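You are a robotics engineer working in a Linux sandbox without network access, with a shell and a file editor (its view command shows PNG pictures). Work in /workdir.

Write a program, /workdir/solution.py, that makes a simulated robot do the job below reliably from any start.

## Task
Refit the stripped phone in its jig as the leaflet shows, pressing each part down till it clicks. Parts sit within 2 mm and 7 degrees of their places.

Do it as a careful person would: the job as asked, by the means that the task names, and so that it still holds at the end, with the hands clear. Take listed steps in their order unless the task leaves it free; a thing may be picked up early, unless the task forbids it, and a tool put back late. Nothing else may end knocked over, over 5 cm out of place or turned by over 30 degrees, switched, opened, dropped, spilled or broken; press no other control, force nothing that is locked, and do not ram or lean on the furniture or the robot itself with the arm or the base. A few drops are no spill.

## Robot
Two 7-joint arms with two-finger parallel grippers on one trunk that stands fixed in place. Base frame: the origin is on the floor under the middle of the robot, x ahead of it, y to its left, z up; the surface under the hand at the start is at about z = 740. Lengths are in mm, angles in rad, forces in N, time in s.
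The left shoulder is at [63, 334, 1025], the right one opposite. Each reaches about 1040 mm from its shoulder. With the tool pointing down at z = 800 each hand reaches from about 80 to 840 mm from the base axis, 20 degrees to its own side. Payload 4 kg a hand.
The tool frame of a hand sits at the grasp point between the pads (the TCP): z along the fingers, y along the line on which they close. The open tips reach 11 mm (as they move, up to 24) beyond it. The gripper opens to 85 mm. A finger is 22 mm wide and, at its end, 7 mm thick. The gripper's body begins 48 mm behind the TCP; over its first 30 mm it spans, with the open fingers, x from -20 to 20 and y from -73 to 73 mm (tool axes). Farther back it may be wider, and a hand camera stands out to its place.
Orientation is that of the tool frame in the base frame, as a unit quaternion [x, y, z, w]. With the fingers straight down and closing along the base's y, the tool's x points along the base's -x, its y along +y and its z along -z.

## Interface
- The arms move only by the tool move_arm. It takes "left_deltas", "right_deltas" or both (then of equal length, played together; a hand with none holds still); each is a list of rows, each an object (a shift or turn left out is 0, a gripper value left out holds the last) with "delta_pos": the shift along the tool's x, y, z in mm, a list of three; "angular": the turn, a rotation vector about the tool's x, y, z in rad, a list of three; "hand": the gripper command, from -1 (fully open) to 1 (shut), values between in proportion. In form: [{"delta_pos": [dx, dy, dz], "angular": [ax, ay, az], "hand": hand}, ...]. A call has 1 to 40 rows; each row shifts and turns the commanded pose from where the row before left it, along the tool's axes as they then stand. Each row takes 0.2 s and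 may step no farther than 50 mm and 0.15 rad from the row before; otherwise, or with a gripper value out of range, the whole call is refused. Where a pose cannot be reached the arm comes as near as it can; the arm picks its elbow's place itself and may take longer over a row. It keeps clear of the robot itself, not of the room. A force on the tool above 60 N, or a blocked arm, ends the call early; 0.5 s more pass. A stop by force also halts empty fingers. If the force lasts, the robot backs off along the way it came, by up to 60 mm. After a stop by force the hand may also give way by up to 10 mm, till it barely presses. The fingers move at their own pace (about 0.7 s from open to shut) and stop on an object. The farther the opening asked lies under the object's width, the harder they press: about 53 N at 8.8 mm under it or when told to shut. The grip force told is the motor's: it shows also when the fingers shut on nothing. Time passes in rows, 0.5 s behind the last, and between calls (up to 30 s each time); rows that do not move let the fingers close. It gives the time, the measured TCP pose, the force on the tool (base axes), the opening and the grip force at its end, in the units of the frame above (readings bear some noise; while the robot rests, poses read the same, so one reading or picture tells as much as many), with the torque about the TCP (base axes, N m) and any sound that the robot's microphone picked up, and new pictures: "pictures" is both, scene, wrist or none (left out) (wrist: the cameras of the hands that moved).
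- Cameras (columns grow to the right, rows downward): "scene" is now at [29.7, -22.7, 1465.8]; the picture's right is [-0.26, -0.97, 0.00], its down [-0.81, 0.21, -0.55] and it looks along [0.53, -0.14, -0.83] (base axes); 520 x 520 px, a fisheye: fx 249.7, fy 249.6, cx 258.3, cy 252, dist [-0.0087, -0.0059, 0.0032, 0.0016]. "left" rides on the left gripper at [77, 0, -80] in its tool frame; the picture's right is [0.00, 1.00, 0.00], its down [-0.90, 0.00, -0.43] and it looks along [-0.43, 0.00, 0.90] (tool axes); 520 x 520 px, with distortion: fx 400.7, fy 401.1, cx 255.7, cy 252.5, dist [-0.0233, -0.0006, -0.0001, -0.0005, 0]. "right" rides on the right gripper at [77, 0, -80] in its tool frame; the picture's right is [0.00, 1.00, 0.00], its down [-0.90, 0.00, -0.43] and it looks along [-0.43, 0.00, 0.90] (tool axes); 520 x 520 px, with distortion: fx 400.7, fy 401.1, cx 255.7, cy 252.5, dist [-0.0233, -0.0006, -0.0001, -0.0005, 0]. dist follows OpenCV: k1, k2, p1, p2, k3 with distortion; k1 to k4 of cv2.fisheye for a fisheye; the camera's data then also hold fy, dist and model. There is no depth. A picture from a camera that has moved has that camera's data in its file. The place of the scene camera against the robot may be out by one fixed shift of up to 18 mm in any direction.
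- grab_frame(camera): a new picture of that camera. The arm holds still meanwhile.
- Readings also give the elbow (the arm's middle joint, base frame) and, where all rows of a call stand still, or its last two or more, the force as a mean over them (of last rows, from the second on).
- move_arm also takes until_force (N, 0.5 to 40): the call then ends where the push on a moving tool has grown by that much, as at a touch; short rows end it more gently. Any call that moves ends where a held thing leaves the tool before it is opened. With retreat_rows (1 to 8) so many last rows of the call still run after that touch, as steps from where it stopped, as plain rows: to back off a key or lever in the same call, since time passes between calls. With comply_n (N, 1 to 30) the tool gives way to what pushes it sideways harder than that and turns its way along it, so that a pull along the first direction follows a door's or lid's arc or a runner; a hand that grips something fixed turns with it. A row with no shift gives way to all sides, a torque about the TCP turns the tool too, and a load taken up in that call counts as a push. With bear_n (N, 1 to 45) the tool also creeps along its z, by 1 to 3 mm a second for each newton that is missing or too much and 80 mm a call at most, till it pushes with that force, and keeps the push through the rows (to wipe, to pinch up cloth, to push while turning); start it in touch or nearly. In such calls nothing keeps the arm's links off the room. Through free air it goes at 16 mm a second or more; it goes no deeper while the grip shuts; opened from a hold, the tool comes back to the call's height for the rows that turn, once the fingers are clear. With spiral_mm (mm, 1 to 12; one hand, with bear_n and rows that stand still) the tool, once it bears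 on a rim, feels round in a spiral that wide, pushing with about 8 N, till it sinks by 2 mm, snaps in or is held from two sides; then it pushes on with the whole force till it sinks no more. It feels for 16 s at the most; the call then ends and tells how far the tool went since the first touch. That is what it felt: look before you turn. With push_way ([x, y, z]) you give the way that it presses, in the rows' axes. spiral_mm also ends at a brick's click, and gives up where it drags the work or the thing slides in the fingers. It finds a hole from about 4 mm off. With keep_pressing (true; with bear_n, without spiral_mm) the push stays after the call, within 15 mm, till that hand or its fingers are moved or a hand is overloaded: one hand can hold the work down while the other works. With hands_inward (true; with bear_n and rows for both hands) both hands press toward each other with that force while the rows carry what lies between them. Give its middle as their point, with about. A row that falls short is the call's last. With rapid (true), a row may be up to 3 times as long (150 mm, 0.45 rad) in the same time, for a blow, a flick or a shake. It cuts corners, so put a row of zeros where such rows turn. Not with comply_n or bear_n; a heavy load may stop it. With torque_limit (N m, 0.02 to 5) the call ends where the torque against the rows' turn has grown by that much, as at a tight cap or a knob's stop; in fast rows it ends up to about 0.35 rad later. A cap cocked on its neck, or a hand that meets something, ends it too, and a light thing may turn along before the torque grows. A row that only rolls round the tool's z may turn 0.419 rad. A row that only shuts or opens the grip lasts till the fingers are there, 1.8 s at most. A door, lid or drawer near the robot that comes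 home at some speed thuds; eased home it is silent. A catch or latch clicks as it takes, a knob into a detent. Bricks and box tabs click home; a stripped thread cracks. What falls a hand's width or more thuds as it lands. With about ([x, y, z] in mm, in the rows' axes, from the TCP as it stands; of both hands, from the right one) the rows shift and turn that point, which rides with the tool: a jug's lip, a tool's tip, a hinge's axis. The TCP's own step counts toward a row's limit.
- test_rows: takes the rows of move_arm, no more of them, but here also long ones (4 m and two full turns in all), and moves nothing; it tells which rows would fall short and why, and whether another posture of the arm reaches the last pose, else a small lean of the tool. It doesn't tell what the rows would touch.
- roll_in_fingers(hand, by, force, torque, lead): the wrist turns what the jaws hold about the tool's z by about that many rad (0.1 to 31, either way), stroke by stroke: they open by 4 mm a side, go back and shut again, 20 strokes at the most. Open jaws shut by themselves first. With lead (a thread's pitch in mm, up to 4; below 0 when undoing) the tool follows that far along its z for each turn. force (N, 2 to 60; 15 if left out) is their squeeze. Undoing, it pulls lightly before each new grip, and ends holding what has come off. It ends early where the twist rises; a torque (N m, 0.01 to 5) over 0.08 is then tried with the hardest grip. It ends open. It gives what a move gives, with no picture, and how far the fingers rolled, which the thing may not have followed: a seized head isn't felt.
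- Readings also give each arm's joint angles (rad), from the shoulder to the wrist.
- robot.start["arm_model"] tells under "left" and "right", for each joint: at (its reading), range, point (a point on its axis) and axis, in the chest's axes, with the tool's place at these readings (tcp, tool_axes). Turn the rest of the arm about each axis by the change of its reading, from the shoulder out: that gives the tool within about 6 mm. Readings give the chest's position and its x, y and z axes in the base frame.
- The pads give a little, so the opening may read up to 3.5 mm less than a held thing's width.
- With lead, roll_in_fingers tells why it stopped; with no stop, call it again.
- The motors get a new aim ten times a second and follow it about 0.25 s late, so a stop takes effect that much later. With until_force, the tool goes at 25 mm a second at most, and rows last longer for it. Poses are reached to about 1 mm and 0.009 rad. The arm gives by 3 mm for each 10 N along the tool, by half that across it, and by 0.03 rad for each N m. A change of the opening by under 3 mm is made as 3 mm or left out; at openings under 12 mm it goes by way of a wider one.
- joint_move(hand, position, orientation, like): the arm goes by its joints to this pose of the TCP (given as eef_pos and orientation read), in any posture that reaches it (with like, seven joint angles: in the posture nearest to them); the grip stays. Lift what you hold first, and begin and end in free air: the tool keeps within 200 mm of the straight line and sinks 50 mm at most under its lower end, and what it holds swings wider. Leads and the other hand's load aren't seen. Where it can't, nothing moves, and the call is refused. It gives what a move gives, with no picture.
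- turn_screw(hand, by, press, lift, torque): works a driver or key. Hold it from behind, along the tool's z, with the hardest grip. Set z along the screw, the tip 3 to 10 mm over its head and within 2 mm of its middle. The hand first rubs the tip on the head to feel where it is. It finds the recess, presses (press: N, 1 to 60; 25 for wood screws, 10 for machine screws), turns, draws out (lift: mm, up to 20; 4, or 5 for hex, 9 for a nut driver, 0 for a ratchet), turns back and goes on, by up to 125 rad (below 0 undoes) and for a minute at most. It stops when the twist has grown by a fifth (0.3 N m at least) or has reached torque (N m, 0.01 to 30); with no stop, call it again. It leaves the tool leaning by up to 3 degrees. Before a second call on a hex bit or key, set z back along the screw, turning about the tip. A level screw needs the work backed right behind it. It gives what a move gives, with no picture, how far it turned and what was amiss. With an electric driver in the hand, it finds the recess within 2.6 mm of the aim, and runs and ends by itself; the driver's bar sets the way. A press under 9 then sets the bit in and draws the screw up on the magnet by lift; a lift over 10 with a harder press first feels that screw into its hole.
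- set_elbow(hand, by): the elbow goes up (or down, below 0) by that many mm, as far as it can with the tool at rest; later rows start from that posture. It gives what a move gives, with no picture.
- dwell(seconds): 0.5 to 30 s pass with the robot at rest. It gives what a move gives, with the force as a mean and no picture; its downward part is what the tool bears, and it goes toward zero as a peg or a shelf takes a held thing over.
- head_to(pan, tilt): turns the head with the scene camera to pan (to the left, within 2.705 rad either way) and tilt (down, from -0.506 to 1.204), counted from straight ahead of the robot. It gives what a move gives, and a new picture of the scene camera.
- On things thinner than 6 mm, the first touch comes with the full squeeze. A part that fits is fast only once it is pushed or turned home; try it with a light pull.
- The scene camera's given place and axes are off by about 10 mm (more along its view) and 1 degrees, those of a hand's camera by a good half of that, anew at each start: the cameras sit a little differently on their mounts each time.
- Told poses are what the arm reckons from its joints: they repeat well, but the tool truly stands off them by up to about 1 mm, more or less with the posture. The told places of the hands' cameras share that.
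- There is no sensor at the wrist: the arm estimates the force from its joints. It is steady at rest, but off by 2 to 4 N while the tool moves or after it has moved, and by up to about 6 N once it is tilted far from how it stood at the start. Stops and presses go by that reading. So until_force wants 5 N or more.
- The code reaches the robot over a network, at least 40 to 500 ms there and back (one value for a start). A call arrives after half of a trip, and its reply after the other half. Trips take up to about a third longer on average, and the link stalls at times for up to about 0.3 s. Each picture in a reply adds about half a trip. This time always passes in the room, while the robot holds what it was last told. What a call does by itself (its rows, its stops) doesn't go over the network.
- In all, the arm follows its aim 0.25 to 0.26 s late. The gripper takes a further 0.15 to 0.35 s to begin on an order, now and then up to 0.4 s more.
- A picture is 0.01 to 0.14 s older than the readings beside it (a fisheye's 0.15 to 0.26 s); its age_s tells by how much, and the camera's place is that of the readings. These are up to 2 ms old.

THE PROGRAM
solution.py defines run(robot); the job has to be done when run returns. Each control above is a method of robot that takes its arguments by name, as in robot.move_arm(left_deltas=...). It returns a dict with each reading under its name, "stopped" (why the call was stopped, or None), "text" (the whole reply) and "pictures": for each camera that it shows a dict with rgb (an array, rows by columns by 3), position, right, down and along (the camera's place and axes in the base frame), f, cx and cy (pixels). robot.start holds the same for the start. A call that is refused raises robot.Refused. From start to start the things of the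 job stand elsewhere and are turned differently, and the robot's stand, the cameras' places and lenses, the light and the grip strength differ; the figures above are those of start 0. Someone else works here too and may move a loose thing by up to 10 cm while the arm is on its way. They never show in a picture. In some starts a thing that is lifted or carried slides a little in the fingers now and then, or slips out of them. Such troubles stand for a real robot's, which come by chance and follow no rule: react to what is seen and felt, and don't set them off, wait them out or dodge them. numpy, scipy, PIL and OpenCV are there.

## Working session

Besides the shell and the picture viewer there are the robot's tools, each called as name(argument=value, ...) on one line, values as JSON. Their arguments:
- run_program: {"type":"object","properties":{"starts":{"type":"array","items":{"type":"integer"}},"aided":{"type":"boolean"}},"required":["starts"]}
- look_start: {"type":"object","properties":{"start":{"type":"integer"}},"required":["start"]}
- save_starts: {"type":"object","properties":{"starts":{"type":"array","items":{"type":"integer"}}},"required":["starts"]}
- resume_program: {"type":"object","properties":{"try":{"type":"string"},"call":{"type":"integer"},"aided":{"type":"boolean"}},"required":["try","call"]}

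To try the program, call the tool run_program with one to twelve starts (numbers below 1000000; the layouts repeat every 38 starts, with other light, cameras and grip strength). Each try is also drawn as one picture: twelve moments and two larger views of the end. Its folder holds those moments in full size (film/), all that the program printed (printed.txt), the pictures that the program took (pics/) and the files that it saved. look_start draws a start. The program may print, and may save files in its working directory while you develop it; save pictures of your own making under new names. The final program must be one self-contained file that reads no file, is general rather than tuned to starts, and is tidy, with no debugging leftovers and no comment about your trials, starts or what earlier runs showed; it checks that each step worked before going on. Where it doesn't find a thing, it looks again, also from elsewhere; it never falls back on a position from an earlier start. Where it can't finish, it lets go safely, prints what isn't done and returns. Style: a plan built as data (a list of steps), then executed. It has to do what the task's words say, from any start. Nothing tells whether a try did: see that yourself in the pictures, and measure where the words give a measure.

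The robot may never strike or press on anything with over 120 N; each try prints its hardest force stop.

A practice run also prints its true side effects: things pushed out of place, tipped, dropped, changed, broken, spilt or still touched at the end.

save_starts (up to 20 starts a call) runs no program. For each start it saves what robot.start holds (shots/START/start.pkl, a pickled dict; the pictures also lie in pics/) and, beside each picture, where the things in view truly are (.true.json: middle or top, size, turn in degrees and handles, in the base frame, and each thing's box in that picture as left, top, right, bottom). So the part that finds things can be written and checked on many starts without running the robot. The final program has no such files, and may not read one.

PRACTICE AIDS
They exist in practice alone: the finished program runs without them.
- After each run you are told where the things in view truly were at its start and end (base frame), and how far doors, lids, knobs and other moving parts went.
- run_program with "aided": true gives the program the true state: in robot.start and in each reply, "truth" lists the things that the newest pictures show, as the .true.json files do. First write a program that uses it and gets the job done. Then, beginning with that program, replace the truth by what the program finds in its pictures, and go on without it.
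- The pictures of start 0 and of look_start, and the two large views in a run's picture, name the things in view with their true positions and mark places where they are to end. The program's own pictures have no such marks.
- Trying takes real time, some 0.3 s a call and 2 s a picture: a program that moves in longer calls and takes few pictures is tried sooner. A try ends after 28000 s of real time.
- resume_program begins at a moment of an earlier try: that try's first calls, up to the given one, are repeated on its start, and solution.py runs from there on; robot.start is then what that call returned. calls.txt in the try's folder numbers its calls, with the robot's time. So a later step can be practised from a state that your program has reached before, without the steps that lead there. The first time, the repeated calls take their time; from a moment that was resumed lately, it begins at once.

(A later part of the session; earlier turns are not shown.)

```bash
cd /workdir; cat dev/src/25_finding.py dev/src/27_bench.py
```

```text
# ---------------------------------------------------------------- finding things

def balance(camera, pictures):
    """Set the camera's gains so that the mat, which fills most of these pictures, gets its own colour."""
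    rgb = np.concatenate([picture.data["rgb"][:320:4, ::4].reshape(-1, 3) for picture in pictures])
    red, green, blue = rgb.T + 15.0
    greenish = rgb[(red < 0.89 * green) & (blue < 1.05 * green) & (green > 55)]
    camera.gain = np.float32(COLOURS["mat"][0] / np.median(greenish if len(greenish) else rgb, 0))


def find_fingers(camera, pictures):
    """Place the camera roughly by the fingers, which alone stay dark in all these pictures.

    Gives the picture of the brightest values and the fingers' outline."""
    hand = Picture({**pictures[0].data, "rgb": np.max([p.data["rgb"] for p in pictures], 0)}, camera, pictures[0].opening)
    outline, nominal = Fingers(hand.opening), inverse(CAMERA_MOUNT)
    points = carry(nominal, outline.edges[0][::2])
    way = hand.pixels(carry(nominal, (outline.edges[0] + outline.edges[1])[::2])) - hand.pixels(points)
    outward = 3 * np.c_[way[:, 1], -way[:, 0]] / norm(way)[:, None]
    shifts = np.mgrid[-15:15.1, -15:15.1, -24:24.1:2].reshape(3, -1).T
    pixels, light = hand.pixels(points + shifts[:, None]), np.minimum(hand.image.mean(2), 110)
    contrast = np.sqrt(np.maximum(sample(light, pixels + outward) - sample(light, pixels - outward), 0))
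    camera.offset = pose(-shifts[(contrast * hand.within(pixels, 4)).sum(1).argmax()])
    return hand, outline


def calibrate(hand, pictures, phone):
    """Learn how a camera sits: its place from the fingers, its turn from close pictures of the phone.

    Gives the phone's pose and the smallest share of edges that is met."""
    camera = pictures[0].camera
    fingers = camera.fingers
    phone = Chart(pictures, phone, (220, 140), 1.0).spot(PHONE, yaws=np.arange(-10, 11) * 0.01)[0][1]

    def poses(values):
        camera.offset = inverse(fingers @ nudge(values) @ CAMERA_MOUNT)
        return [camera.fingers] + [inverse(picture.frame) @ phone @ nudge(values[6:]) for picture in pictures]

    values, shares = adjust([hand] + [(picture, PHONE) for picture in pictures], poses,
                            [2, 2, 2, .01, .01, .01, 2, 2, 2, .002, .002, .02], (8, 6, 4, 3, 2, 1.5, 1.5))
    poses(values)
    return phone @ nudge(values[6:]), shares.min()


Find = namedtuple("Find", "score place")
NOTHING = Find(0.0, None)
SURE = 0.45     # a find with this score is taken to be the thing


def best_of(finds):
    return max(finds, key=lambda find: find.score, default=NOTHING)


def distinct(finds):
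    """The finds without those that lie where an earlier one does."""
    kept = []
    for find in finds:
        kept += [find] * all(norm((find.place - other.place)[:2, 3]) > 15 for other in kept)
    return kept


def blend(shares, weights):
    """A mean that any poor share pulls down."""
    return math.exp(np.average(np.log(np.add(shares, 0.03)), weights=np.add(weights, 1e-9))) - 0.03


def likeness(picture, shape, place, cover):
    """How well the colours of the shape's top agree with the picture, and what share of the top shows."""
    points, colours, room = shape.paint
    seen = inverse(picture.frame) @ place
    pixels = picture.pixels(carry(seen, points))
    shown = picture.within(pixels, 2) & ~shape.solids.hide(points, inverse(seen)[:3, 3], -0.1)
    shown &= ~picture.hidden(carry(seen, points), [thing for thing in cover if thing[0] is not shape])
    values = tones(sample(picture.image, pixels))
    sharp = shown * np.minimum(1, room / (3 * picture.grain_at(seen))) ** 2
    areas = {colour: sharp * (colours == colour) + 1e-9 for colour in shape.colours}
    scores = [blend([min(1, np.average(agreement(values, colour, shade), weights=area) / 0.8) for colour, area in areas.items()],
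                    [area.sum() ** 0.5 for area in areas.values()]) for shade in SHADES]
    return max(scores) * shown.any(), shown.mean()


def fit_shape(pictures, shape, start, spread, cover, reaches=(7, 5, 3.5, 2.5, 2)):
    """Fit a shape to pictures from a rough pose, and score the fit from 0 to 1."""
    frames = [inverse(picture.frame) for picture in pictures]
    values, shares = adjust([(picture, shape) for picture in pictures],
                            lambda values: [frame @ start @ nudge(values) for frame in frames], spread, reaches, cover)
    place = start @ nudge(values)
    colour, shown = np.array([likeness(picture, shape, place, cover) for picture in pictures]).T
    edges = (shares * shown).sum() / (shown.sum() + 1e-9)
    return Find(edges * colour.max() ** 0.5 * min(1.0, shown.max() + 0.3), place)


def measure(pictures, shape, guess, cover, doubt):
    """Find a part near a guess in close pictures, however it lies; doubt(pose) is taken off the score of a pose."""
    middle, spreads = carry(guess, (0, 0, shape.height / 2)), {False: [2, 2, 4, 1e-4, 1e-4, 0.1], True: [2, 2, 4, 0.15, 0.15, 0.1]}

    def starts(model, leans, rises, reach):
        spots = []
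        for lean, rise, picture in product(leans, rises, pictures):
            plane = pose(middle + rise * UP, (*lean, 0)) @ pose(UP * (model.face - model.height / 2))
            spots += Chart([picture], plane, [shape.size.max() + 2 * reach] * 2, max(0.7, shape.size.max() / 25)).spot(model)
        return [place for _, place in sorted(spots, key=lambda spot: -spot[0])[:max(3, len(spots) // 4)]]

    def fit(model, places, askew, own=np.eye(4)):
        finds = [fit_shape(pictures, model, place, spreads[askew], cover) for place in places]
        return best_of(Find(score - doubt(place @ own), place @ own) for score, place in finds)

    level = [flat(*(middle - UP * shape.height / 2), yaw_of(guess))]
    best = fit(shape, level + starts(shape, [(0, 0)], (-5, 0, 5), 25), False)
    if best.score > 0.4:
        middle, level = carry(best.place, (0, 0, shape.height / 2)), [best.place]
    leans = [tilt * np.array([math.cos(way), math.sin(way)]) for tilt in (0.35, 0.75) for way in np.arange(8) * PI / 4]
    best = best_of([best, fit(shape, level + [guess] + starts(shape, leans, (0,), 14), True)])
    if best.score < 0.5:
        best = best_of([best] + [fit(model, starts(model, [(0, 0)], (0,), 14), False, own) for model, own in shape.tumbled])
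    return best
# ---------------------------------------------------------------- the table and what lies on it

class Relief:
    """The heights of things on the table, each grown by a millimetre."""
    CELL, CORNER, CELLS = 0.5, np.array([200.0, -600.0]), (1900, 2400)

    def __init__(self, things, table):
        self.table, self.heights = table, np.full(self.CELLS, table, np.float32)
        boxes = [box for shape, place in things for box in carry(place, shape.solids.vertices)]
        for box in sorted(boxes, key=lambda box: box[:, 2].max()):
            outline = cv2.convexHull(np.ascontiguousarray(self.cells(box)[:, ::-1]))
            cv2.fillConvexPoly(self.heights, outline, float(box[:, 2].max()))
        self.heights = cv2.dilate(self.heights, cv2.getStructuringElement(cv2.MORPH_ELLIPSE, (5, 5)))

    def cells(self, points):
        return np.clip((points[..., :2] - self.CORNER) / self.CELL + 0.5, 0, np.subtract(self.CELLS, 1)).astype(np.int32)

    def lift(self, points):
        """How far the points have to rise to be clear of everything."""
        cells = self.cells(points)
        return float((self.heights[cells[..., 0], cells[..., 1]] - points[..., 2]).max())

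    def free_spots(self, radius):
        """Places in front of the robot with bare mat for that radius around them."""
        room = cv2.distanceTransform((self.heights <= self.table + 0.5).astype(np.uint8), cv2.DIST_L2, 3) * self.CELL
        spots = np.mgrid[400:721:10.0, -400:401:10.0].reshape(2, -1).T
        return spots[room[tuple(self.cells(spots).T)] > radius]


class Bench:
    """What is known of the things on the table."""

    def __init__(self, phone):
        self.phone, self.table = phone, phone[2, 3] - 20
        self.room, self.stands, self.loose, self.leads, self.fitted = None, {}, {}, {}, []
        self.missed = {step.shape: [] for step in PLAN}     # where a close look did not show the part

    def seat(self, step):
        return self.phone @ pose(step.seat)

    @property
    def cover(self):
        """The things that may hide a part, as (shape, pose)."""
        leaflet = [(shape, place) for shape, place in self.stands.items() if shape is LEAFLET]
        return leaflet + list(self.loose.items()) + [(step.shape, self.seat(step)) for step in self.fitted]

    @property
    def supports(self):
        return [(JIG, self.phone)] + list(self.stands.items())

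    def relief(self, without=()):
        parts = [(shape, place) for shape, place in self.cover if shape not in (LEAFLET, *without)]
        return Relief(self.supports + parts, self.table)

    def others(self, shape):
        return [thing for thing in self.cover if thing[0] is not shape]

    def underlay(self, shape, place, things, shifts=((0, 0),)):
        """Points of a part, shifted each way, and the height of the table or of the things at each."""
        points = np.concatenate([carry(place, shape.solids.skin(4)) + (x, y, 0) for x, y in shifts])
        heights = np.full(len(points), self.table)
        for other, frame in things:
            if other is not LEAFLET and norm((frame - place)[:2, 3]) < 200:
                heights = np.maximum(heights, frame[2, 3] + other.top(carry(inverse(frame), points)[:, :2])[1])
        return points, heights

    def gap(self, shape, place):
        """How far a part stands over the surface that it seems to lie on."""
        points, heights = self.underlay(shape, place, self.supports)
        return min(np.unique(points[:, 2].min() - heights), key=abs)

    def doubt(self, shape, place):
        """How much speaks against a part lying so: it may be sunk in, float, be overturned or lean on nothing."""
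        slant = np.sort(abs(place[2, :3]))[1] > 1e-3
        if slant and norm(place[2, :2] * shape.size) < 2.5:
            return 1.0
        if any(step.shape is shape and (abs((self.seat(step) - place)[:3, 3]) < 4).all() for step in PLAN):
            return 0.12 * (tilt_of(place) > 0.01)
        things = self.supports + self.others(shape)
        core = carry(place, shape.paint[0] * (1, 1, 0) + UP * shape.height * (0.35 if tilt_of(place) > 2 else 0.65))
        sunk = np.any([other.solids.hold(carry(inverse(frame), core)) for other, frame in things], 0)
        points, heights = self.underlay(shape, place, things, product((-2, 2), repeat=2))
        if (sunk | ~self.room.hold(core)).mean() > 0.4 or (points[:, 2] - heights).min() > 6:
            return 1.0
        return 0.12 * (tilt_of(place) > 1.2) + 0.22 * (self.gap(shape, place) > 3) + slant * (0.03 if np.ptp(heights) > 1 else 0.12)

    def chart_stands(self, pictures):
        """Find the mat's extent, the leaflet and the two boards."""
        chart = Chart(pictures, flat(680, 0, self.table + 2), (720, 1200), 3.0)
        mat = (chart.match("mat") > 0.5) & chart.seen
        x, y = (axis[mat.sum(index) > 0.25 * mat.sum(index).max()] for index, axis in enumerate(chart.axes))
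        self.room = Boxes([(680 + x.min(), y.min(), self.table), (1200, y.max(), 1000)])
        self.stands = {}
        score, foot = chart.spot(LEAFLET_FOOT, yaws=np.arange(-0.6, 0.6, 0.012) - PI / 2)[0]
        if score > 1.1:
            self.stands[LEAFLET] = flat(*foot[:2, 3], self.table, yaw_of(foot))
        for board in (GREY_BOARD, BEIGE_BOARD):
            score, place = chart.spot(board)[0]
            if score > 1.1:
                start = flat(*place[:2, 3], self.table, yaw_of(place))
                self.stands[board] = fit_shape(pictures, board, start, [3, 3, 0.01, 1e-5, 1e-5, 0.05], self.cover).place

    def chart_parts(self, pictures, shapes, screens=()):
        """List the likely places of these parts: first as lying flat, then those that are left as lying anyhow."""
        self.loose = {shape: place for shape, place in self.loose.items() if shape not in shapes}
        for anyhow in (False, True):
            sought = [shape for shape in SEARCH_ORDER if shape in shapes and shape not in self.loose]
            for shape, spots in self.spots(pictures, sought, screens).items():
                finds = self.sift(shape, spots, pictures if anyhow else [], [*self.cover, *screens])
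                finds = distinct(sorted(finds, key=lambda find: -find.score))
                self.leads[shape] = [find for find, least in zip(finds, (0.2, 0.3, 0.35)) if find.score > least]
                if anyhow or best_of(finds).score > SURE:
                    self.next_lead(shape)

    def spots(self, pictures, shapes, screens):
        """For each part, the places (score, pose, picture) that look most like it, but for those behind screens."""
        spots = {shape: [] for shape in shapes}
        for picture in pictures if shapes else []:
            frame, level = picture.frame, self.table + 10
            middle = frame[:3, 3] + frame[:3, 2] * (level - frame[2, 3]) / frame[2, 2]
            fine, coarse = (Chart([picture], flat(middle[0] + 20, middle[1], level), (380, 360), cell, [*self.cover, *screens])
                            for cell in (1.25, 2.5))
            for shape in shapes:
                spots[shape] += [(*spot, picture) for spot in (coarse if shape.size.max() > 25 else fine).spot(shape, 6)]
        return spots

    def sift(self, shape, spots, pictures, cover):
        """Fit the part to the best spots; while no fit is sure, measure it there and at the pedestals in the pictures."""
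        def doubt(place):
            return self.doubt(shape, place) + sum(0.2 * (norm((place - empty)[:2, 3]) < 12) for empty in self.missed[shape])

        finds = []
        for _, place, picture in sorted(spots, key=lambda spot: -spot[0]):
            if len(finds) < 50 and likeness(picture, shape, place, cover)[1] > 0.35:
                ray = place[:3, 3] - picture.frame[:3, 3]
                place = pose(-ray * (place[2, 3] - self.underlay(shape, place, self.supports)[1].max()) / ray[2]) @ place
                score, place = fit_shape([picture], shape, place, [2, 2, 0.01, 1e-5, 1e-5, 0.1], cover, (4, 3, 2, 1.5))
                finds += [Find(score - doubt(place), place)] if doubt(place) < 1 else []
        props = [Find(0, frame @ flat(*piece.outline.mean(0), piece.high - 3))
                 for board, frame in self.stands.items() if board is not LEAFLET for piece in board.pieces[1:]]
        for _, place in distinct(finds)[:8] + props:
            if best_of(finds).score < SURE:
                views = sorted(pictures, key=lambda picture: norm((picture.frame - place)[:3, 3]))
                views = [picture for picture in views if likeness(picture, shape, place, cover)[1] > 0.35][:2]
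                finds += [measure(views, shape, place, cover, doubt)] if views else []
        return finds

    def next_lead(self, shape):
        """Take the part to lie at the best place not yet looked at, if there is one."""
        self.loose.pop(shape, None)
        if self.leads[shape]:
            score, self.loose[shape] = self.leads[shape].pop(0)
            if score > SURE:
                self.leads[shape] = []

    def miss(self, shape):
        """Note that a part is not where it was taken to lie."""
        self.missed[shape].append(self.loose[shape])
        self.next_lead(shape)

    def release(self, shape, place):
        """Note a part as let go at this pose, from where it sinks onto what is under it."""
        points, heights = self.underlay(shape, place, self.supports + self.others(shape))
        self.loose[shape] = raised(place, -max(0, (points[:, 2] - heights).min() - 2))

    def is_set_in(self, step):
        """Whether a loose part lies so near to its seat that a press takes it home."""
        offset = inverse(self.seat(step)) @ self.loose[step.shape]
        swing = abs(wrap(yaw_of(offset), 2 * PI / step.shape.symmetry)) * step.shape.size.max() / 2
        return norm(offset[:2, 3]) < 1.3 and swing < 1.3 and tilt_of(offset) < 0.25

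    def track_phone(self, picture, cover):
        """The phone's pose, by its own edges and those of the fitted parts: it has some play in its jig."""
        things = [(PHONE, np.eye(4))] + [(step.shape, pose(step.seat)) for step in self.fitted]
        frame = inverse(picture.frame) @ self.phone
        values, shares = adjust([(picture, shape) for shape, _ in things],
                                lambda values: [frame @ nudge(values) @ seat for _, seat in things],
                                [1.5, 1.5, 0.3, 1e-6, 1e-6, 0.015], (6, 4, 3, 2, 1.5), cover)
        return self.phone @ nudge(values) if shares.max() > 0.3 else self.phone

    def over_phone(self, place):
        return (abs(carry(inverse(self.phone), place[:3, 3])[:2]) < (80, 40)).all()

    def observe(self, shape, pictures):
        """Measure a loose part and its neighbours in close pictures; gives whether the part is there."""
        guess = self.loose[shape]
        if self.over_phone(guess):
            self.phone = self.track_phone(pictures[-1], self.cover)
            for picture in pictures[:-1]:
                picture.told = self.phone @ inverse(self.track_phone(picture, self.cover)) @ picture.told
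        score, place = measure(pictures, shape, guess, self.others(shape), lambda place: self.doubt(shape, place))
        if score < 0.35:
            return False
        gap = self.gap(shape, place)
        if tilt_of(place) < 0.01 and abs(gap) < 2.7 and not self.over_phone(place):
            place = fit_shape(pictures, shape, raised(place, -0.7 * gap), [1, 1, 1e-3, 1e-6, 1e-6, 0.05], self.cover, (4, 3, 2)).place
        self.loose[shape], self.leads[shape], self.missed[shape] = place, [], []
        for other, where in list(self.loose.items()):
            if other is not shape and norm((where - place)[:2, 3]) < other.size.max() / 2 + 50:
                score, where = fit_shape(pictures, other, where, [2, 2, 0.3, 1e-3, 1e-3, 0.05], self.cover)
                if score > 0.4:
                    self.loose[other] = where
        return True

    def observe_held(self, shape, held, picture):
        """Measure how a part sits in the fingers, and the phone under it; gives a find of the part's pose in the tool."""
        tool = picture.frame @ picture.camera.fingers
        expected, size = tool @ held, shape.size.max() + 24
        chart = Chart([picture], expected @ pose(shape.face * UP), (size, size), max(0.5, size / 100))
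        spots = [spot for _, spot in chart.spot(shape, 2, np.arange(-1, 2) * 0.04)]
        finds = [fit_shape([picture], shape, start, [1, 1, 0.03, 0.01, 0.01, 0.05], self.cover) for start in [expected] + spots]
        score, place = max(finds, key=lambda find: find.score - 0.03 * norm((find.place - expected)[:3, 3]))
        place = place if score > 0.25 else expected
        self.phone = self.track_phone(picture, self.cover + [(shape, place)])
        return Find(score, inverse(tool) @ place)
```

```bash
cd /workdir; cat dev/src/30_arm.py dev/src/40_moves.py
```

```text
# ---------------------------------------------------------------- the arms

UPPER_ARM, FOREARM, WRIST = 421.0, 314.0, (0, 0, -310)


class Trouble(Exception):
    """A step that did not go as it should."""


def pointing(yaw, lean=(0, 0), at=(0, 0, 0)):
    """The tool with its fingers down, turned about the vertical and then leant about a level axis."""
    return pose(at, (*lean, 0)) @ flat(0, 0, 0, yaw) @ np.diag([-1.0, 1.0, -1.0, 1.0])


def bearing(tool):
    """The yaw and the lean that 'pointing' needs to give this tool."""
    axis = np.cross(-UP, tool[:3, 2])
    lean = axis / max(norm(axis), 1e-9) * math.atan2(norm(axis), -tool[2, 2])
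    return yaw_of(pose(turn=-lean) @ tool) + PI, lean[:2]


class Arm:
    def __init__(self, robot, side, sounds):
        self.robot, self.side, self.sign = robot, side, 1 if side == "right" else -1
        self.shoulder = np.add(robot.start["chest position"], (60, -330 * self.sign, 0))
        self.camera, self.sounds = Camera(), sounds
        self.read(robot.start)
        self.aim = self.tool

    def read(self, reply):
        self.tool = pose(reply[self.side + "_eef_pos"], Rotation.from_quat(reply[self.side + "_orientation"]).as_rotvec())
        self.opening, self.squeeze = reply[self.side + "_opening"], reply[self.side + "_grip_force"]
        self.joints = reply[self.side + "_joint angles"]
        self.listen(reply)

    def listen(self, reply):
        for line in reply["text"].splitlines():
            if line.startswith("heard:"):
                self.sounds += [sound.strip() for sound in line[6:].split(",")]

    def wrist(self, tool):
        """How far the wrist stands from the shoulder, in which direction, and how far it has to roll."""
        offset = carry(tool, WRIST) - self.shoulder
        azimuth = math.atan2(offset[1], offset[0])
        return norm(offset), azimuth, wrap(bearing(tool)[0] - azimuth - PI)

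    def reaches(self, tool):
        """Whether the arm gets to a pose with its elbow up and its wrist well bent."""
        distance, azimuth, roll = self.wrist(tool)
        if not (250 < distance < 728 and abs(roll) < 2.75):
            return False
        rise = math.asin((carry(tool, WRIST)[2] - self.shoulder[2]) / distance)
        forearm = rise - math.acos((FOREARM ** 2 + distance ** 2 - UPPER_ARM ** 2) / (2 * FOREARM * distance))
        fingers = math.atan2(tool[2, 2], tool[0, 2] * math.cos(azimuth) + tool[1, 2] * math.sin(azimuth))
        return 0.25 < forearm - fingers < 1.9

    @property
    def strayed(self):
        """Whether the elbow has crept sideways, as it does in the course of many moves."""
        return not 0.05 < self.joints[2] + 0.2 * self.sign * self.wrist(self.tool)[2] < 0.9

    def path(self, start, goal, step=45.0):
        """Poses on the straight way between two poses; the wrist rolls within its range."""
        ends = [np.r_[tool[:3, 3], sum(self.wrist(tool)[1:]) + PI, bearing(tool)[1]] for tool in (start, goal)]
        change = ends[1] - ends[0]
        count = max(1, math.ceil(norm(change[:3]) / step), math.ceil(norm(change[3:]) / 0.13))
        return [pointing(p[3], p[4:], p[:3]) for p in np.linspace(*ends, count + 1)[1:]]

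    def play(self, rows, **guard):
        """Run the rows; gives whether a touch ended them."""
        for first in range(0, len(rows), 40):
            reply = self.robot.move_arm(**{self.side + "_deltas": rows[first:first + 40]}, **guard)
            self.read(reply)
            if reply["stopped"] or "out of reach" in reply["text"]:
                self.aim = self.tool
                if not (guard and reply["stopped"]):
                    raise Trouble(f"the {self.side} arm was stopped ({reply['stopped'] or 'out of reach'})")
                return True
        return False

    def move(self, *goals, step=45.0, **guard):
        """Go through the poses in turn; gives whether a touch ended the move."""
        rows = []
        for goal in goals:
            for waypoint in self.path(self.aim, goal, step):
                change, self.aim = inverse(self.aim) @ waypoint, waypoint
                rows.append({"delta_pos": change[:3, 3].tolist(), "angular": turn_of(change).tolist()})
        touched = self.play(rows + [{}] * (0 if guard else 2), **guard)
        if not guard:
            miss = inverse(self.aim) @ self.tool
            self.aim = self.aim @ pose(0.4 * miss[:3, 3], 0.4 * turn_of(miss))
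        return touched

    def settle(self, goal, within=(0.5, 0.5, 1.5)):
        """Go to a pose, and anew from a little higher while the arm comes to rest too far from it."""
        for attempt in range(4):
            if attempt or norm((self.aim - goal)[:3, 3]) < 3:
                self.move(raised(goal, 4))
            self.move(goal, step=15)
            if (abs(self.tool - goal)[:3, 3] < within).all():
                break

    def lower(self, goal, force):
        """Go slowly toward a pose till the push has grown by the force; gives whether it did."""
        return self.move(goal, step=3, until_force=force)

    def bear(self, force):
        """Push along the fingers with this force for a while."""
        self.play([{}] * 8, bear_n=force)
        self.aim = self.tool

    def grip(self, opening):
        self.play([{"hand": float(np.clip(1 - opening / 42.5, -1, 1))}])
        self.play([{}] * 2)

    @property
    def rest(self):
        return pointing(PI, at=self.shoulder + (340, 0, -55))

    def swing(self, goal):
        """Go to a pose high over the table by the joints, which puts the elbow up and a little inward."""
        self.read(self.robot.joint_move(
            hand=self.side, position=goal[:3, 3].tolist(), orientation=Rotation.from_matrix(goal[:3, :3]).as_quat().tolist(),
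            like=[0.4, 0.3, 0.4, 1.9, 0, 0.8, 0]))
        self.aim = goal

    def look(self):
        reply = self.robot.grab_frame(camera=self.side)
        self.listen(reply)
        data = reply["pictures"][self.side]
        self.camera.drifts.append(data["position"] - carry(self.tool, CAMERA_MOUNT[:3, 3]))
        return Picture(data, self.camera, self.opening)


def viewing(eye, forward=0.0):
    """The tool pose that has its camera at the eye, looking down and by an angle forward."""
    return pose(eye, (0, -forward, 0)) @ flat(0, 0, 0, PI / 2) @ np.diag([-1.0, 1.0, -1.0, 1.0]) @ inverse(CAMERA_MOUNT)
# ---------------------------------------------------------------- choosing moves

# A move begins with the tool at a pose and the fingers at an opening.  Its kind is "seat" or "aside" (take the part,
# which then is 'held' so in the tool, and put it in its pocket or, at that 'pitch', on the mat), "drag" or "push"
# (slide it by the 'shift' with shut fingers on it or behind it), "press" or "look".
Move = namedtuple("Move", "cost kind step arm tool opening grip held pitch shift", defaults=[None] * 4)

PITCHES = (0, 0.1, 0.2, 0.35, 0.5, 0.65, 0.8, -0.1, -0.2, -0.35, -0.5, -0.65)     # above 0 the camera swings up
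COMPASS = np.arange(24) * PI / 12


def pitched(yaw, pitch):
    return pointing(yaw) @ pose(turn=(0, pitch, 0))


def finger_ends(opening, pitch, inset):
    """Takes a frame at the fingers' ends, near their lower corner if they are pitched, to the tool's."""
    return pose(((11 - inset) * np.clip(pitch / 0.2, -1, 1), 0, -tip_depth(opening)))


def grasps(step, place, relief, pitches):
    """All ways (cost, tool, opening, grip, held) to take a part so that the hand is clear and both pads get enough of it."""
    for turn, grip in product(range(step.shape.symmetry), step.grips):
        part = place @ flat(0, 0, 0, turn * 2 * PI / step.shape.symmetry)
        frame = part @ flat(grip.middle, 0, (grip.low + grip.high) / 2, grip.turn)
        spread = np.mgrid[-0.475:0.5:0.05, -0.5:0.6, -0.475:0.5:0.05].transpose(2, 1, 3, 0).reshape(2, -1, 3)
        faces = carry(frame, spread * (grip.length, grip.width, grip.high - grip.low))
        slope, yaw = math.asin(np.clip(frame[2, 1], -1, 1)), math.atan2(frame[1, 1], frame[0, 1]) - PI / 2
        if abs(slope) > 0.6:
            continue
        depth = tip_depth(grip.width)
        tips = [[(x, y * grip.width, depth) for x in (-11, 11)] for y in (-0.5, 0.5)]
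        enough = min(30.0, grip.length * (grip.high - grip.low - 2.1))
        rolls = (0, slope / 2, slope) if abs(slope) > 0.07 else (0, 0.12, -0.12) if grip.width < 13 and len(pitches) > 1 else (0,)
        for roll, flip, pitch, slide in product(rolls, (0, PI), pitches, (0, -3, 3, -6, 6, -10, 10, -14, 14)):
            level = flat(*frame[:3, 3], yaw)
            tool = level @ pose((slide, 0, 0), (roll, 0, 0)) @ pitched(flip, pitch) @ finger_ends(grip.width, pitch, 4)
            tool = raised(tool, (np.sort(faces[..., 2].min(1)) + 0.7 - np.sort(carry(tool, tips)[..., 2].min(1))).min())
            squared = level @ pose(turn=(roll - slope, 0, 0)) @ inverse(level) @ part
            for play in (9, 5):
                clear = raised(tool, max(0, relief.lift(carry(tool, hand_skin(grip.width, play))) + 0.6))
                x, _, z = carry(inverse(clear), faces).T
                area = ((abs(x) < 10) & (z < depth - 1.3)).mean(0).min() * grip.length * (grip.high - grip.low)
                if area > min(8.0, 0.6 * enough):
                    cost = 3 * abs(pitch) + 6 * abs(roll - slope) + 0.08 * abs(slide) + 0.15 * (9 - play)
                    yield cost + 3 * max(0, 1 - area / enough), clear, grip.width + play, grip, inverse(clear) @ squared


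def effort(arm, tool):
    """The cost of getting the arm to a pose: infinite out of reach."""
    if not (arm.reaches(tool) and arm.reaches(raised(tool, 35))):
        return math.inf
    distance, _, roll = arm.wrist(tool)
    return max(0, distance - 660) / 80 + 3 * max(0, abs(roll) - 2.1) ** 2 + max(0, 330 - distance) / 80


def detour(arm, tool):
    """A small cost that keeps the choice with the arm and the posture of the last look."""
    return 0.4 * (norm(arm.aim[:3, 3] - tool[:3, 3]) > 150) + 0.4 * min(1, 3 * norm(turn_of(inverse(arm.aim) @ tool)))


def taking_moves(bench, arms, step, place, relief, pitches=PITCHES):
    """The possible moves that take a part from that place to its seat or, dearer, lay it down nearer and flatter."""
    lean_to = PI / 2 if tilt_of(place) > 2.2 else 0
    for cost, tool, opening, grip, held in grasps(step, place, relief, pitches):
        costs = {arm: cost + effort(arm, tool) for arm in arms}
        if min(costs.values()) == math.inf:
            continue
        at_seat = raised(bench.seat(step), PROUD) @ inverse(held)
        drop = relief.lift(carry(at_seat, hand_skin(grip.width, 4))) + 0.3
        swing = abs(wrap(yaw_of(tool @ held) - yaw_of(bench.phone)))
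        righting, pitch = min((3 * abs(tilt_of(pitched(0, pitch) @ held) - lean_to) + 0.5 * abs(pitch), pitch) for pitch in PITCHES)
        stand = np.ptp(carry(pitched(0, pitch) @ held, step.shape.solids.vertices)[..., 2])
        for arm, cost in costs.items():
            move = Move(cost + detour(arm, tool), "aside", step, arm, tool, opening, grip, held, pitch)
            if tilt_of(place) < 0.07 and drop < step.drop:
                yield move._replace(kind="seat", cost=move.cost + effort(arm, at_seat) + 0.5 * max(drop, 0) + 0.3 * swing)
            if righting < 2.0:
                yield move._replace(cost=move.cost + 4 + 2 * righting + 0.1 * stand)


def free_shifts(bench, shape, lying):
    """Level shifts of a part on which it meets nothing new and ends in the open on the same surface."""
    things, body = bench.supports + bench.others(shape), carry(lying, shape.solids.skin(3))
    body[:, 2] = np.maximum(body[:, 2], body[:, 2].min() + 1.5)
    for angle in COMPASS:
        way, met = np.array([math.cos(angle), math.sin(angle), 0]), math.inf
        for length in range(0, 165, 5):
            before, met = met, sum(other.solids.hold(carry(inverse(frame), body + length * way)).sum() for other, frame in things)
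            if met > before:
                break
            if length in (15, 30, 50, 75, 100, 130, 160):
                points, heights = bench.underlay(shape, pose(length * way) @ lying, things, product((-4, 4), repeat=2))
                if abs(heights - points[:, 2].min()).max() < 1:
                    yield length * way


def sliding_moves(bench, arms, step):
    """The possible moves that slide a part to where it is easy to take."""
    shape, place = step.shape, bench.loose[step.shape]
    lying = raised(place, -bench.gap(shape, place))
    floor = carry(lying, shape.solids.vertices)[..., 2].min()
    if 0.07 < tilt_of(place) < 1.2:
        lying = flat(*place[:2, 3], floor, yaw_of(place))
    with_it, relief, skin = bench.relief(), bench.relief(without=[shape]), hand_skin(0, 0)
    ends = [(cheapest(taking_moves(bench, arms, step, pose(shift) @ lying, relief, (0,))), shift)
            for shift in free_shifts(bench, shape, lying)]
    ends = sorted(((move.cost + norm(shift) / 80, shift) for move, shift in ends if move), key=lambda end: end[0])
    top = carry(place, (step.grips[0].middle, 0, shape.height * (tilt_of(place) < 1.2)))
    for yaw, pitch in product(COMPASS, PITCHES[:7]):
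        ends_at = pitched(yaw, pitch) @ finger_ends(0, 4 * pitch, 0)
        on_top = raised(pose(top) @ ends_at, with_it.lift(carry(pose(top) @ ends_at, skin)))
        for cost, shift in ends[:12] if any(arm.reaches(on_top) for arm in arms) else []:
            way, starts = shift / norm(shift), [("drag", on_top, 0, 2.5)] * bool(floor < bench.table + 1)
            if abs(wrap(yaw - math.atan2(way[1], way[0]), PI / 2)) < 0.1:
                behind = (pose((*(place[:2, 3] - back * way[:2]), floor + 1)) @ ends_at for back in range(8, 70, 2))
                tool = next((tool for tool in behind if with_it.lift(carry(tool, skin)) < -0.5), None)
                starts += [("push", pose(-2 * way) @ tool, 4, 0.5)] if tool is not None else []
            for kind, tool, slack, room in starts:
                path = [pose(length * way) @ tool for length in np.linspace(0, norm(shift) + slack, int(norm(shift) / 8) + 2)]
                if all(relief.lift(carry(point, skin)) < -room for point in path):
                    for arm in arms:
                        total = 2.5 + cost + max(effort(arm, tool), effort(arm, path[-1])) + detour(arm, tool) + pitch + slack / 4
                        yield Move(total, kind, step, arm, tool, 35, shift=shift + slack * way)


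def clearing_moves(bench, arms, step):
    """The possible moves that lay aside a neighbour which keeps a part from being taken."""
    place = bench.loose[step.shape]
    for other in PLAN:
        where = bench.loose.get(other.shape)
        if other is not step and where is not None and norm((where - place)[:2, 3]) < other.shape.size.max() / 2 + 50:
            then = cheapest(taking_moves(bench, arms, step, place, bench.relief(without=[step.shape, other.shape])))
            for move in taking_moves(bench, arms, other, where, bench.relief(without=[other.shape])) if then else []:
                if move.kind == "aside":
                    yield move._replace(cost=move.cost + then.cost - 1.5)


def pressing_moves(bench, arms, step, press):
    """The possible ways to put the fingers' ends on a part that lies at its seat."""
    top = raised(bench.seat(step), PROUD + step.shape.height)
    for arm, flip, pitch in product(arms, (0, PI), PITCHES):
        tool = top @ flat(press.x, press.y, 0, step.grips[0].turn) @ pitched(flip, pitch) @ finger_ends(press.opening, 4 * pitch, 0)
        yield Move(effort(arm, tool) + detour(arm, tool) + 8 * abs(pitch), "press", step, arm, tool, step.grips[0].width + 9)


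def looking_moves(bench, arms, step):
    """The possible poses from which to look at a part for which there is no other move yet."""
    place, relief = bench.loose[step.shape], bench.relief()
    for arm, yaw, pitch, up in product(arms, COMPASS[::2], PITCHES[:7], (30, 60)):
        tool = pose(place[:3, 3] + up * UP) @ pitched(yaw, pitch) @ finger_ends(45, 0, 0)
        if relief.lift(carry(tool, hand_skin(45, 0))) < -3:
            yield Move(effort(arm, tool) + detour(arm, tool) + pitch + up / 100, "look", step, arm, tool, 45)


def alike(one, other):
    """Whether two moves put the same arm to the same part in about the same posture."""
    change = inverse(one.tool) @ other.tool
    return one.step is other.step and one.arm is other.arm and norm(change[:3, 3]) < 25 and norm(turn_of(change)) < 0.3


def cheapest(moves, tried=()):
    """The best of the moves; those like one that has been tried count as dearer."""
    best = None
    for move in sorted((move for move in moves if move.cost < math.inf), key=lambda move: move.cost):
        if best is None or move.cost < best.cost:
            cost = move.cost + 1.5 * sum((move.grip is None) == (old.grip is None) and alike(move, old) for old in tried)
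            best = move._replace(cost=cost) if best is None or cost < best.cost else best
    return best
```

```bash
cd /workdir; cat dev/src/50_work.py; cat dev/dbg.py
```

```text
# ---------------------------------------------------------------- the work

class Unfinished(Exception):
    """A step that cannot be done."""


class Fitter:
    def __init__(self, robot):
        self.sounds = []
        self.arms = [Arm(robot, side, self.sounds) for side in ("right", "left")]
        self.bench, self.active, self.surveys = None, None, 0
        self.load, self.tried = np.zeros((0, 3)), []

    # ------------------------------------------------------------ getting about

    def skin(self, arm):
        return np.r_[hand_skin(round(min(arm.opening, 85)), 0), self.load]

    def park(self):
        """Take the working arm back to its resting pose and posture."""
        arm, self.active = self.active, None
        if arm:
            self.travel(arm, arm.rest)
            arm.swing(arm.rest)

    def use(self, arm):
        if self.active is not arm or arm.strayed:
            self.park()
        self.active = arm

    def over(self, arm, tool):
        """The tool raised or lowered to the height at which it travels."""
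        points = carry(tool, self.skin(arm))
        lift = self.bench.phone[2, 3] + CLEAR - points[:, 2].min()
        return raised(tool, np.clip(self.bench.relief().lift(points) + 4, lift, lift + 20))

    def rise(self, arm):
        clear = self.over(arm, arm.aim)
        if clear[2, 3] > arm.aim[2, 3] + 2:
            arm.move(clear, step=12)

    def travel(self, arm, goal):
        """Go to a pose in the clear, by a way nearer to the robot where the straight one is not free."""
        step = 25 if len(self.load) else 45
        if self.bench is None:
            arm.move(goal, step=step)
            return
        self.rise(arm)
        relief, skin = self.bench.relief(), self.skin(arm)
        for back, up in ((0, 0), (0, 20), (60, 20), (120, 30), (200, 40), (280, 60)):
            limit = max(arm.aim[0, 3], goal[0, 3]) - back
            stops = [pose((min(0, limit - end[0, 3]), 0, up)) @ end for end in (arm.aim, goal) if up] + [goal]
            ways = [tool for start, end in zip([arm.aim] + stops, stops) for tool in arm.path(start, end, 12)]
            if all(relief.lift(carry(tool, skin)) < -1 for tool in ways):
                for stop in stops:
                    arm.move(stop, step=step)
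                return
        raise Trouble("there is no free way")

    # ------------------------------------------------------------ looking

    def scan(self, arm, near=None):
        """Pictures of the arm's half of the table, or of its part near a place; from other places each time."""
        shift, views = (0, 1, -1)[self.surveys % 3], []
        for row, (x, forward) in enumerate(((500, -0.3), (600, 0), (680, 0.35))):
            for side in (400, 200, 0)[::(-1) ** row]:
                x_seen, y = x + 250 * forward, -arm.sign * min(side + 60 * shift, 420)
                if near is None or (abs(near[:2, 3] - (x_seen, y)) < (220, 170)).all():
                    views.append(viewing((x - 35 * abs(shift), y, 990), forward))
        pictures = []
        if views:
            self.park()
            arm.grip(85)
            for view in views:
                arm.swing(view)
                pictures.append(arm.look())
            arm.swing(arm.rest)
        return pictures

    def begin(self):
        """Look over the table, calibrate both hand cameras and chart what lies there."""
        for arm in self.arms:
            arm.swing(arm.rest)
        for _ in range(3):
            scans = {arm: self.scan(arm) for arm in self.arms}
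            self.surveys += 1
            hands = {}
            for arm, pictures in scans.items():
                balance(arm.camera, pictures)
                hands[arm] = find_fingers(arm.camera, pictures)
            pictures = sum(scans.values(), [])
            score, rough = Chart(pictures, flat(630, 0, 760), (500, 700), 3.0).spot(PHONE)[0]
            fits = []
            for arm in self.arms[::-1] if score > 0.9 else []:
                self.use(arm)
                close = []
                for offset in ((0, 45, 200), (0, -45, 200), (-10, 0, 145)):
                    self.travel(arm, viewing(rough[:3, 3] + offset))
                    close.append(arm.look())
                fits.append(calibrate(hands[arm], close, rough))
            if fits and all(share > 0.45 for _, share in fits):
                self.bench = Bench(flat(*(fits[0][0] + fits[1][0])[:3, 3] / 2, yaw_of(fits[0][0] + fits[1][0])))
                self.bench.chart_stands(pictures)
                self.bench.chart_parts(pictures, SEARCH_ORDER, [(JIG, self.bench.phone)])
                return
        raise Unfinished("the phone is not to be seen")

    def search(self, shape, attempt):
        """Look for a part anew: first around where it was missed, then over the whole table."""
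        bench = self.bench
        near = bench.missed[shape][0] if attempt == 0 and bench.missed[shape] else None
        pictures = [picture for arm in self.arms for picture in self.scan(arm, near)]
        self.surveys += 1
        if near is not None:
            bench.chart_parts(pictures, [shape], [] if bench.over_phone(near) else [(JIG, bench.phone)])
        else:
            bench.chart_stands(pictures)
            bench.chart_parts(pictures, [step.shape for step in PLAN if step not in bench.fitted], [(JIG, bench.phone)] * (attempt % 2))

    def inspect(self, move):
        """Measure a part and its neighbours in two pictures from over where a move begins; gives whether it is there."""
        arm = move.arm
        self.use(arm)
        self.rise(arm)
        if abs(arm.opening - move.opening) > 3:
            arm.grip(move.opening)
        skin, relief = self.skin(arm), self.bench.relief()
        over = self.over(arm, move.tool)
        ahead = flat(0, 0, 0, yaw_of(over))[:3, :3]
        others = [pose(ahead @ shift) @ over for shift in ((-50, 0, 0), (-30, 35, 10), (-30, -35, 10), (0, 45, 15),
                                                           (0, -45, 15), (35, 0, 20), (0, 0, 40))]
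        others = [other for other in others if arm.reaches(other) and relief.lift(carry(other, skin)) < -3]
        pictures = []
        for view in others[:1] + [over]:
            self.travel(arm, view)
            pictures.append(arm.look())
        return self.bench.observe(move.step.shape, pictures)

    # ------------------------------------------------------------ deciding

    def choose(self, step):
        """The best next move for a part: press it, take it, or first shift it or what is in its way."""
        bench, arms, place = self.bench, self.arms, self.bench.loose[step.shape]
        just_pressed = self.tried and self.tried[-1].step is step and self.tried[-1].kind == "press"
        moves = list(taking_moves(bench, arms, step, place, bench.relief(without=[step.shape])))
        if bench.is_set_in(step) and not (just_pressed and cheapest(moves)):
            return cheapest(pressing_moves(bench, arms, step, step.presses[0]))
        best = cheapest(moves, self.tried)
        if (best is None or best.cost > 4) and not bench.over_phone(place):
            best = cheapest([*moves, *sliding_moves(bench, arms, step), *clearing_moves(bench, arms, step)], self.tried)
        return best or cheapest(looking_moves(bench, arms, step), self.tried)

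    def advance(self, step):
        """Look at a part from where the next move begins, anew if that changes the choice, and make the move."""
        move = self.choose(step)
        for _ in range(2):
            if move is None:
                self.bench.miss(step.shape)
                return
            try:
                seen = self.inspect(move)
            except Trouble as trouble:
                print(f"{move.step.name}: {trouble}")
                self.tried.append(move._replace(kind="look"))
                return
            if not seen:
                self.tried.append(move._replace(kind="look"))
                self.bench.miss(move.step.shape)
                return
            looked, move = move, self.choose(step)
            if move and alike(looked, move):
                break
        if move:
            self.make(move)

    def make(self, move):
        """Carry out a move; where it goes wrong, the hand lets go and the part is looked at anew."""
        actions = {"seat": self.transfer, "aside": self.transfer, "drag": self.slide, "push": self.slide, "press": self.press}
        try:
            if move.kind not in actions:
                raise Trouble("there is no way to take it")
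            self.use(move.arm)
            actions[move.kind](move)
        except Trouble as trouble:
            print(f"{move.step.name}: {trouble}")
            self.let_go()
        self.tried.append(move)

    def fit(self, step):
        """Bring one part to its seat and press it home."""
        searches = 0
        for _ in range(MOST_MOVES):
            if step.shape in self.bench.loose:
                self.advance(step)
                searches *= bool(self.bench.missed[step.shape])
            elif searches < MOST_SEARCHES:
                self.search(step.shape, searches)
                searches += 1
            if step in self.bench.fitted:
                return
        raise Unfinished(f"the {step.name} could not be " + ("fitted" if step.shape in self.bench.loose else "found"))

    # ------------------------------------------------------------ handling

    def check_hold(self, arm, grip):
        if arm.squeeze < 5 or abs(arm.opening - grip.width) > 3.6:
            raise Trouble("the part is not in the fingers")

    def approach(self, move, opening, within):
        """Bring the fingers, at that opening, to just over where a move begins."""
        arm = move.arm
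        if abs(arm.opening - opening) > 1.5:
            arm.grip(opening)
        self.travel(arm, self.over(arm, move.tool))
        arm.settle(raised(move.tool, 8), (within, within, 2))

    def pick(self, move):
        """Feel for the ground beside a part and take it; gives its pose in the tool."""
        arm, tool = move.arm, move.tool
        self.approach(move, move.opening, 0.1 * (move.opening - move.grip.width))
        gap, higher = -self.bench.relief(without=[move.step.shape]).lift(carry(tool, hand_skin(move.opening, 0))), 0
        if gap < 3 and arm.lower(raised(tool, -10), 6):
            higher = max(-1.5, arm.tool[2, 3] - tool[2, 3] + gap + 0.3)
            if higher > 2.2:
                raise Trouble("something is in the way of the fingers")
        arm.settle(raised(tool, higher), (1.2, 1.2, 0.45))
        arm.grip(move.grip.width - 4)
        self.check_hold(arm, move.grip)
        return pose((inverse(arm.tool) @ raised(tool, higher))[:3, 3] * (1, 0, 1)) @ move.held

    def transfer(self, move):
        """Pick a part up and put it where the move says."""
        arm, shape = move.arm, move.step.shape
        held = self.pick(move)
        self.sounds.clear()
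        self.load = carry(held, shape.solids.skin(4))
        del self.bench.loose[shape]
        try:
            self.rise(arm)
            self.check_hold(arm, move.grip)
            held = self.set_in(move, held) if move.kind == "seat" else self.lay_aside(move, held)
            self.check_hold(arm, move.grip)
        finally:
            self.bench.release(shape, arm.tool @ held)
        arm.grip(move.grip.width + 4)
        self.load = self.load[:0]
        self.rise(arm)

    def set_in(self, move, held):
        """Measure the held part against the phone and lower it into its pocket; gives its pose in the tool."""
        arm, step, bench = move.arm, move.step, self.bench
        self.travel(arm, self.over(arm, bench.seat(step) @ inverse(held)))
        self.check_hold(arm, move.grip)
        score, held = bench.observe_held(step.shape, held, arm.look())
        if score < 0.25 and not any(old.step is step and old.kind == "seat" for old in self.tried):
            print(f"{step.name}: it does not sit in the fingers as it should")
            return self.lay_aside(move, held)
        goal = raised(bench.seat(step), PROUD) @ inverse(held)
        for _ in range(3):
            arm.settle(raised(goal, 6))
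            arm.lower(raised(goal, -10), 8)
            if norm((arm.tool - goal)[:2, 3]) < 0.9:
                break
        return held

    def lay_aside(self, move, held):
        """Lay the held part on bare mat, where both arms reach it; gives its pose in the tool."""
        arm, shape, relief = move.arm, move.step.shape, self.bench.relief()
        spots = relief.free_spots(shape.size.max() / 2 + 24)
        spots = spots[np.argsort(norm(spots - (510, 0)) + 0.3 * norm(spots - arm.tool[:2, 3]))]
        for spot in spots[:200]:
            options = []
            for yaw in np.arange(8) * PI / 4:
                tool = pitched(yaw, move.pitch)
                tool = pose((*(spot - carry(tool @ held, (0, 0, shape.height / 2))[:2]), 0)) @ tool
                tool = raised(tool, self.bench.table - carry(tool, self.skin(arm))[:, 2].min())
                if relief.lift(carry(tool, hand_skin(move.grip.width, 9))) < 1.5:
                    options.append((effort(arm, tool) + 0.2 * abs(wrap(yaw - bearing(arm.aim)[0])), yaw, tool))
            if options and min(options)[0] < math.inf:
                tool = min(options)[2]
                self.travel(arm, self.over(arm, tool))
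                arm.move(raised(tool, 7), step=12)
                arm.lower(raised(tool, -5), 6)
                return held
        raise Trouble("there is no room to lay the part down")

    def slide(self, move):
        """Shift a part with shut fingers, which bear lightly on it or pass just over the ground behind it."""
        arm, shape = move.arm, move.step.shape
        self.approach(move, 0, 1)
        if not arm.lower(raised(move.tool, -8), 6) or arm.tool[2, 3] > move.tool[2, 3] + 3:
            raise Trouble("the fingers do not touch down where they should")
        start = raised(move.tool, arm.tool[2, 3] - move.tool[2, 3] + (-3 if move.kind == "drag" else 1.5))
        arm.move(start)
        arm.move(pose(move.shift) @ start, step=5, until_force=25)
        self.bench.loose[shape] = pose((*(arm.tool - start)[:2, 3], 0)) @ self.bench.loose[shape]
        if move.kind == "push":
            arm.move(pose(-3 * move.shift / norm(move.shift)) @ arm.aim)
        self.rise(arm)

    def press(self, move):
        """Press a part that lies in its pocket, harder by degrees, till it clicks."""
        step, arm = move.step, move.arm
        for press in step.presses:
            move = cheapest(pressing_moves(self.bench, [arm], step, press))
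            if move is None:
                continue
            self.approach(move, press.opening, 1)
            if not arm.lower(raised(move.tool, -10), 8):
                raise Trouble("it is not in its pocket")
            for force in (20, 32, 45):
                arm.bear(force)
                if self.sounds[-1:] == ["snap"]:
                    break
            self.rise(arm)
            if self.sounds[-1:] == ["snap"]:
                del self.bench.loose[step.shape]
                self.bench.fitted.append(step)
                self.sounds.clear()
                return
        raise Trouble("it does not click")

    def let_go(self):
        """Set down whatever the working hand holds, and rise clear."""
        arm = self.active
        if len(self.load) and arm.squeeze > 5:
            arm.lower(raised(arm.aim, -60), 6)
        if arm.squeeze > 5 or len(self.load):
            arm.grip(min(85, arm.opening + 8))
        self.load = self.load[:0]
        if self.bench:
            self.rise(arm)


def run(robot):
    fitter, left_to_do = Fitter(robot), list(PLAN)
    try:
        fitter.begin()
        for step in PLAN:
            fitter.fit(step)
            left_to_do.remove(step)
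            print(f"{step.name}: clicked home")
    except (Unfinished, Trouble, robot.Refused) as reason:
        print(f"Stopped: {reason}. Not fitted: {', '.join(step.name for step in left_to_do)}.")
    try:
        if fitter.active:
            fitter.let_go()
            fitter.park()
    except (Trouble, robot.Refused) as reason:
        print(f"The hand could not be taken back to its rest: {reason}.")


# ================================================================ development wrapper
import pickle, time
np.set_printoptions(precision=2, suppress=True, linewidth=200)
TRUE={'small camera':'small camera','large camera':'large camera','buzzer':'buzzer motor','earpiece':'earpiece','main board':'main board','camera clamp':'camera clamp','speaker':'speaker box','charging board':'charging board','battery':'flat battery pack','ribbon':'ribbon link','plug guard':'plug guard'}
STEP={s.shape:s for s in PLAN}; G={'n':0,'T':{},'log':[],'pic':0}
def say(*a): print(f"[{G['n']}]",*a)
def P(p): return f"({p[0,3]:.1f},{p[1,3]:.1f},{p[2,3]:.1f} y{math.degrees(yaw_of(p)):.1f} t{math.degrees(tilt_of(p)):.0f})"
def TT(shape):
    t=G['T'].get(TRUE[STEP[shape].name]); return '' if not t else f"true({t['centre'][0]:.0f},{t['centre'][1]:.0f},{t['foot_top_z'][0]:.0f} y{t['yaw']:.0f} t{t['tilt']:.0f})"
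def REL(b,shape,p):
    o=inverse(b.seat(STEP[shape]))@p
    return f"rel({o[0,3]:.2f},{o[1,3]:.2f},{o[2,3]:.2f} y{math.degrees(wrap(yaw_of(o),2*PI/shape.symmetry)):.1f} t{math.degrees(tilt_of(o)):.1f})" if norm(o[:2,3])<25 else ''
class Spy:
    def __init__(s,r): s.r=r; s.start=r.start; s.Refused=r.Refused; s.note(r.start)
    def note(s,r):
        for t in r.get('truth') or []: G['T'][t['name']]=t
    def __getattr__(s,n):
        def f(**k):
            r=getattr(s.r,n)(**k); G['n']+=1; s.note(r); h=[l for l in r['text'].split('\n') if l.startswith('heard') or 'reach' in l]
            if h or (r.get('stopped') and 'until_force' not in k): say('   ',n,[x[:60] for x in h],'' if 'as much as was asked' in (r.get('stopped') or '') else r.get('stopped'))
            G['last']=r; return r
        return f
def wrap_method(cls,name,after):
    old=getattr(cls,name)
    def new(*a,**k):
        r=old(*a,**k); after(r,*a,**k); return r
    setattr(cls,name,new)
def state(b): return dict(phone=b.phone,table=b.table,loose={STEP[k].name:v for k,v in b.loose.items()},fitted=[s.name for s in b.fitted],stands={['GREY_BOARD','BEIGE_BOARD','LEAFLET'][[GREY_BOARD,BEIGE_BOARD,LEAFLET].index(k)]:v for k,v in b.stands.items()})
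def rec(kind,b,pics,**k): G['log'].append(dict(kind=kind,n=G['n'],state=state(b),truth=dict(G['T']),pics=[(p.data,p.camera.offset,p.camera.gain,list(p.camera.drifts[:12]),p.opening) for p in pics],**k))
_measure=measure
def measure(pictures,shape,guess,cover,rests):
    r=_measure(pictures,shape,guess,cover,rests); say('  measure',STEP[shape].name,f'{r.score:.2f}',*((P(r.place),TT(shape),REL(G['F'].bench,shape,r.place)) if r.place is not None else ())); return r
_obs=Bench.observe
def _o(b,shape,pics): rec('observe',b,pics,name=STEP[shape].name); return _obs(b,shape,pics)
Bench.observe=_o
_oh=Bench.observe_held
def _h(b,shape,held,pic):
    rec('held',b,[pic],name=STEP[shape].name,held=held); r=_oh(b,shape,held,pic); d=r@inverse(held)
    say('  held shift',r[:3,3]-held[:3,3],'turn',np.degrees(turn_of(d)).round(1),'phone',P(b.phone),TT(shape)); return r
Bench.observe_held=_h
_cp=Bench.chart_parts
def _c(b,pics):
    rec('survey',b,pics); _cp(b,pics)
Bench.chart_parts=_c
wrap_method(Bench,'sift',lambda r,b,shape,spots:say('  chart',STEP[shape].name,P(r[0].place) if r else None,TT(shape),*[f'{l.score:.2f}' for l in r]))
def _show(m): return 'none' if m is None else f"{m.step.name} {m.goal} {m.arm.side} cost {m.cost:.2f} play {m.grasp.play} w {m.grasp.grip.width} lean {norm(bearing(m.grasp.tool)[1]):.2f} put {m.pitch} at {m.grasp.tool[:3,3].round(1)} yaw {wrap(bearing(m.grasp.tool)[0]):.2f}"
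wrap_method(Fitter,'choose',lambda r,f,s:say(' choose',_show(r)))
wrap_method(Arm,'lower',lambda r,a,g,force:say(f'    lower F{force}',r,'miss',(a.tool-g)[:3,3],'z %.1f'%a.tool[2,3],'F',G['last'][a.side+'_contact_force']))
wrap_method(Fitter,'check_hold',lambda r,f,a,g:None)
_grip=Arm.grip
def _g(a,o):
    _grip(a,o)
    if a.squeeze>3 and o>0: say(f'    grip {o:.1f} -> {a.opening} {a.squeeze}N z {a.tool[2,3]:.1f}')
Arm.grip=_g
_init=Fitter.__init__
def _i(f,r): _init(f,r); G['F']=f
Fitter.__init__=_i
wrap_method(Fitter,'begin',lambda r,f:pickle.dump((state(f.bench),[(a.camera.offset,a.camera.gain,a.camera.drifts[:12]) for a in f.arms]),open('begin.pkl','wb')))
_run=run
def run(robot):
    try: _run(Spy(robot))
    finally: pickle.dump(G['log'],open('log.pkl','wb')); print('END'+' '*3000)
```

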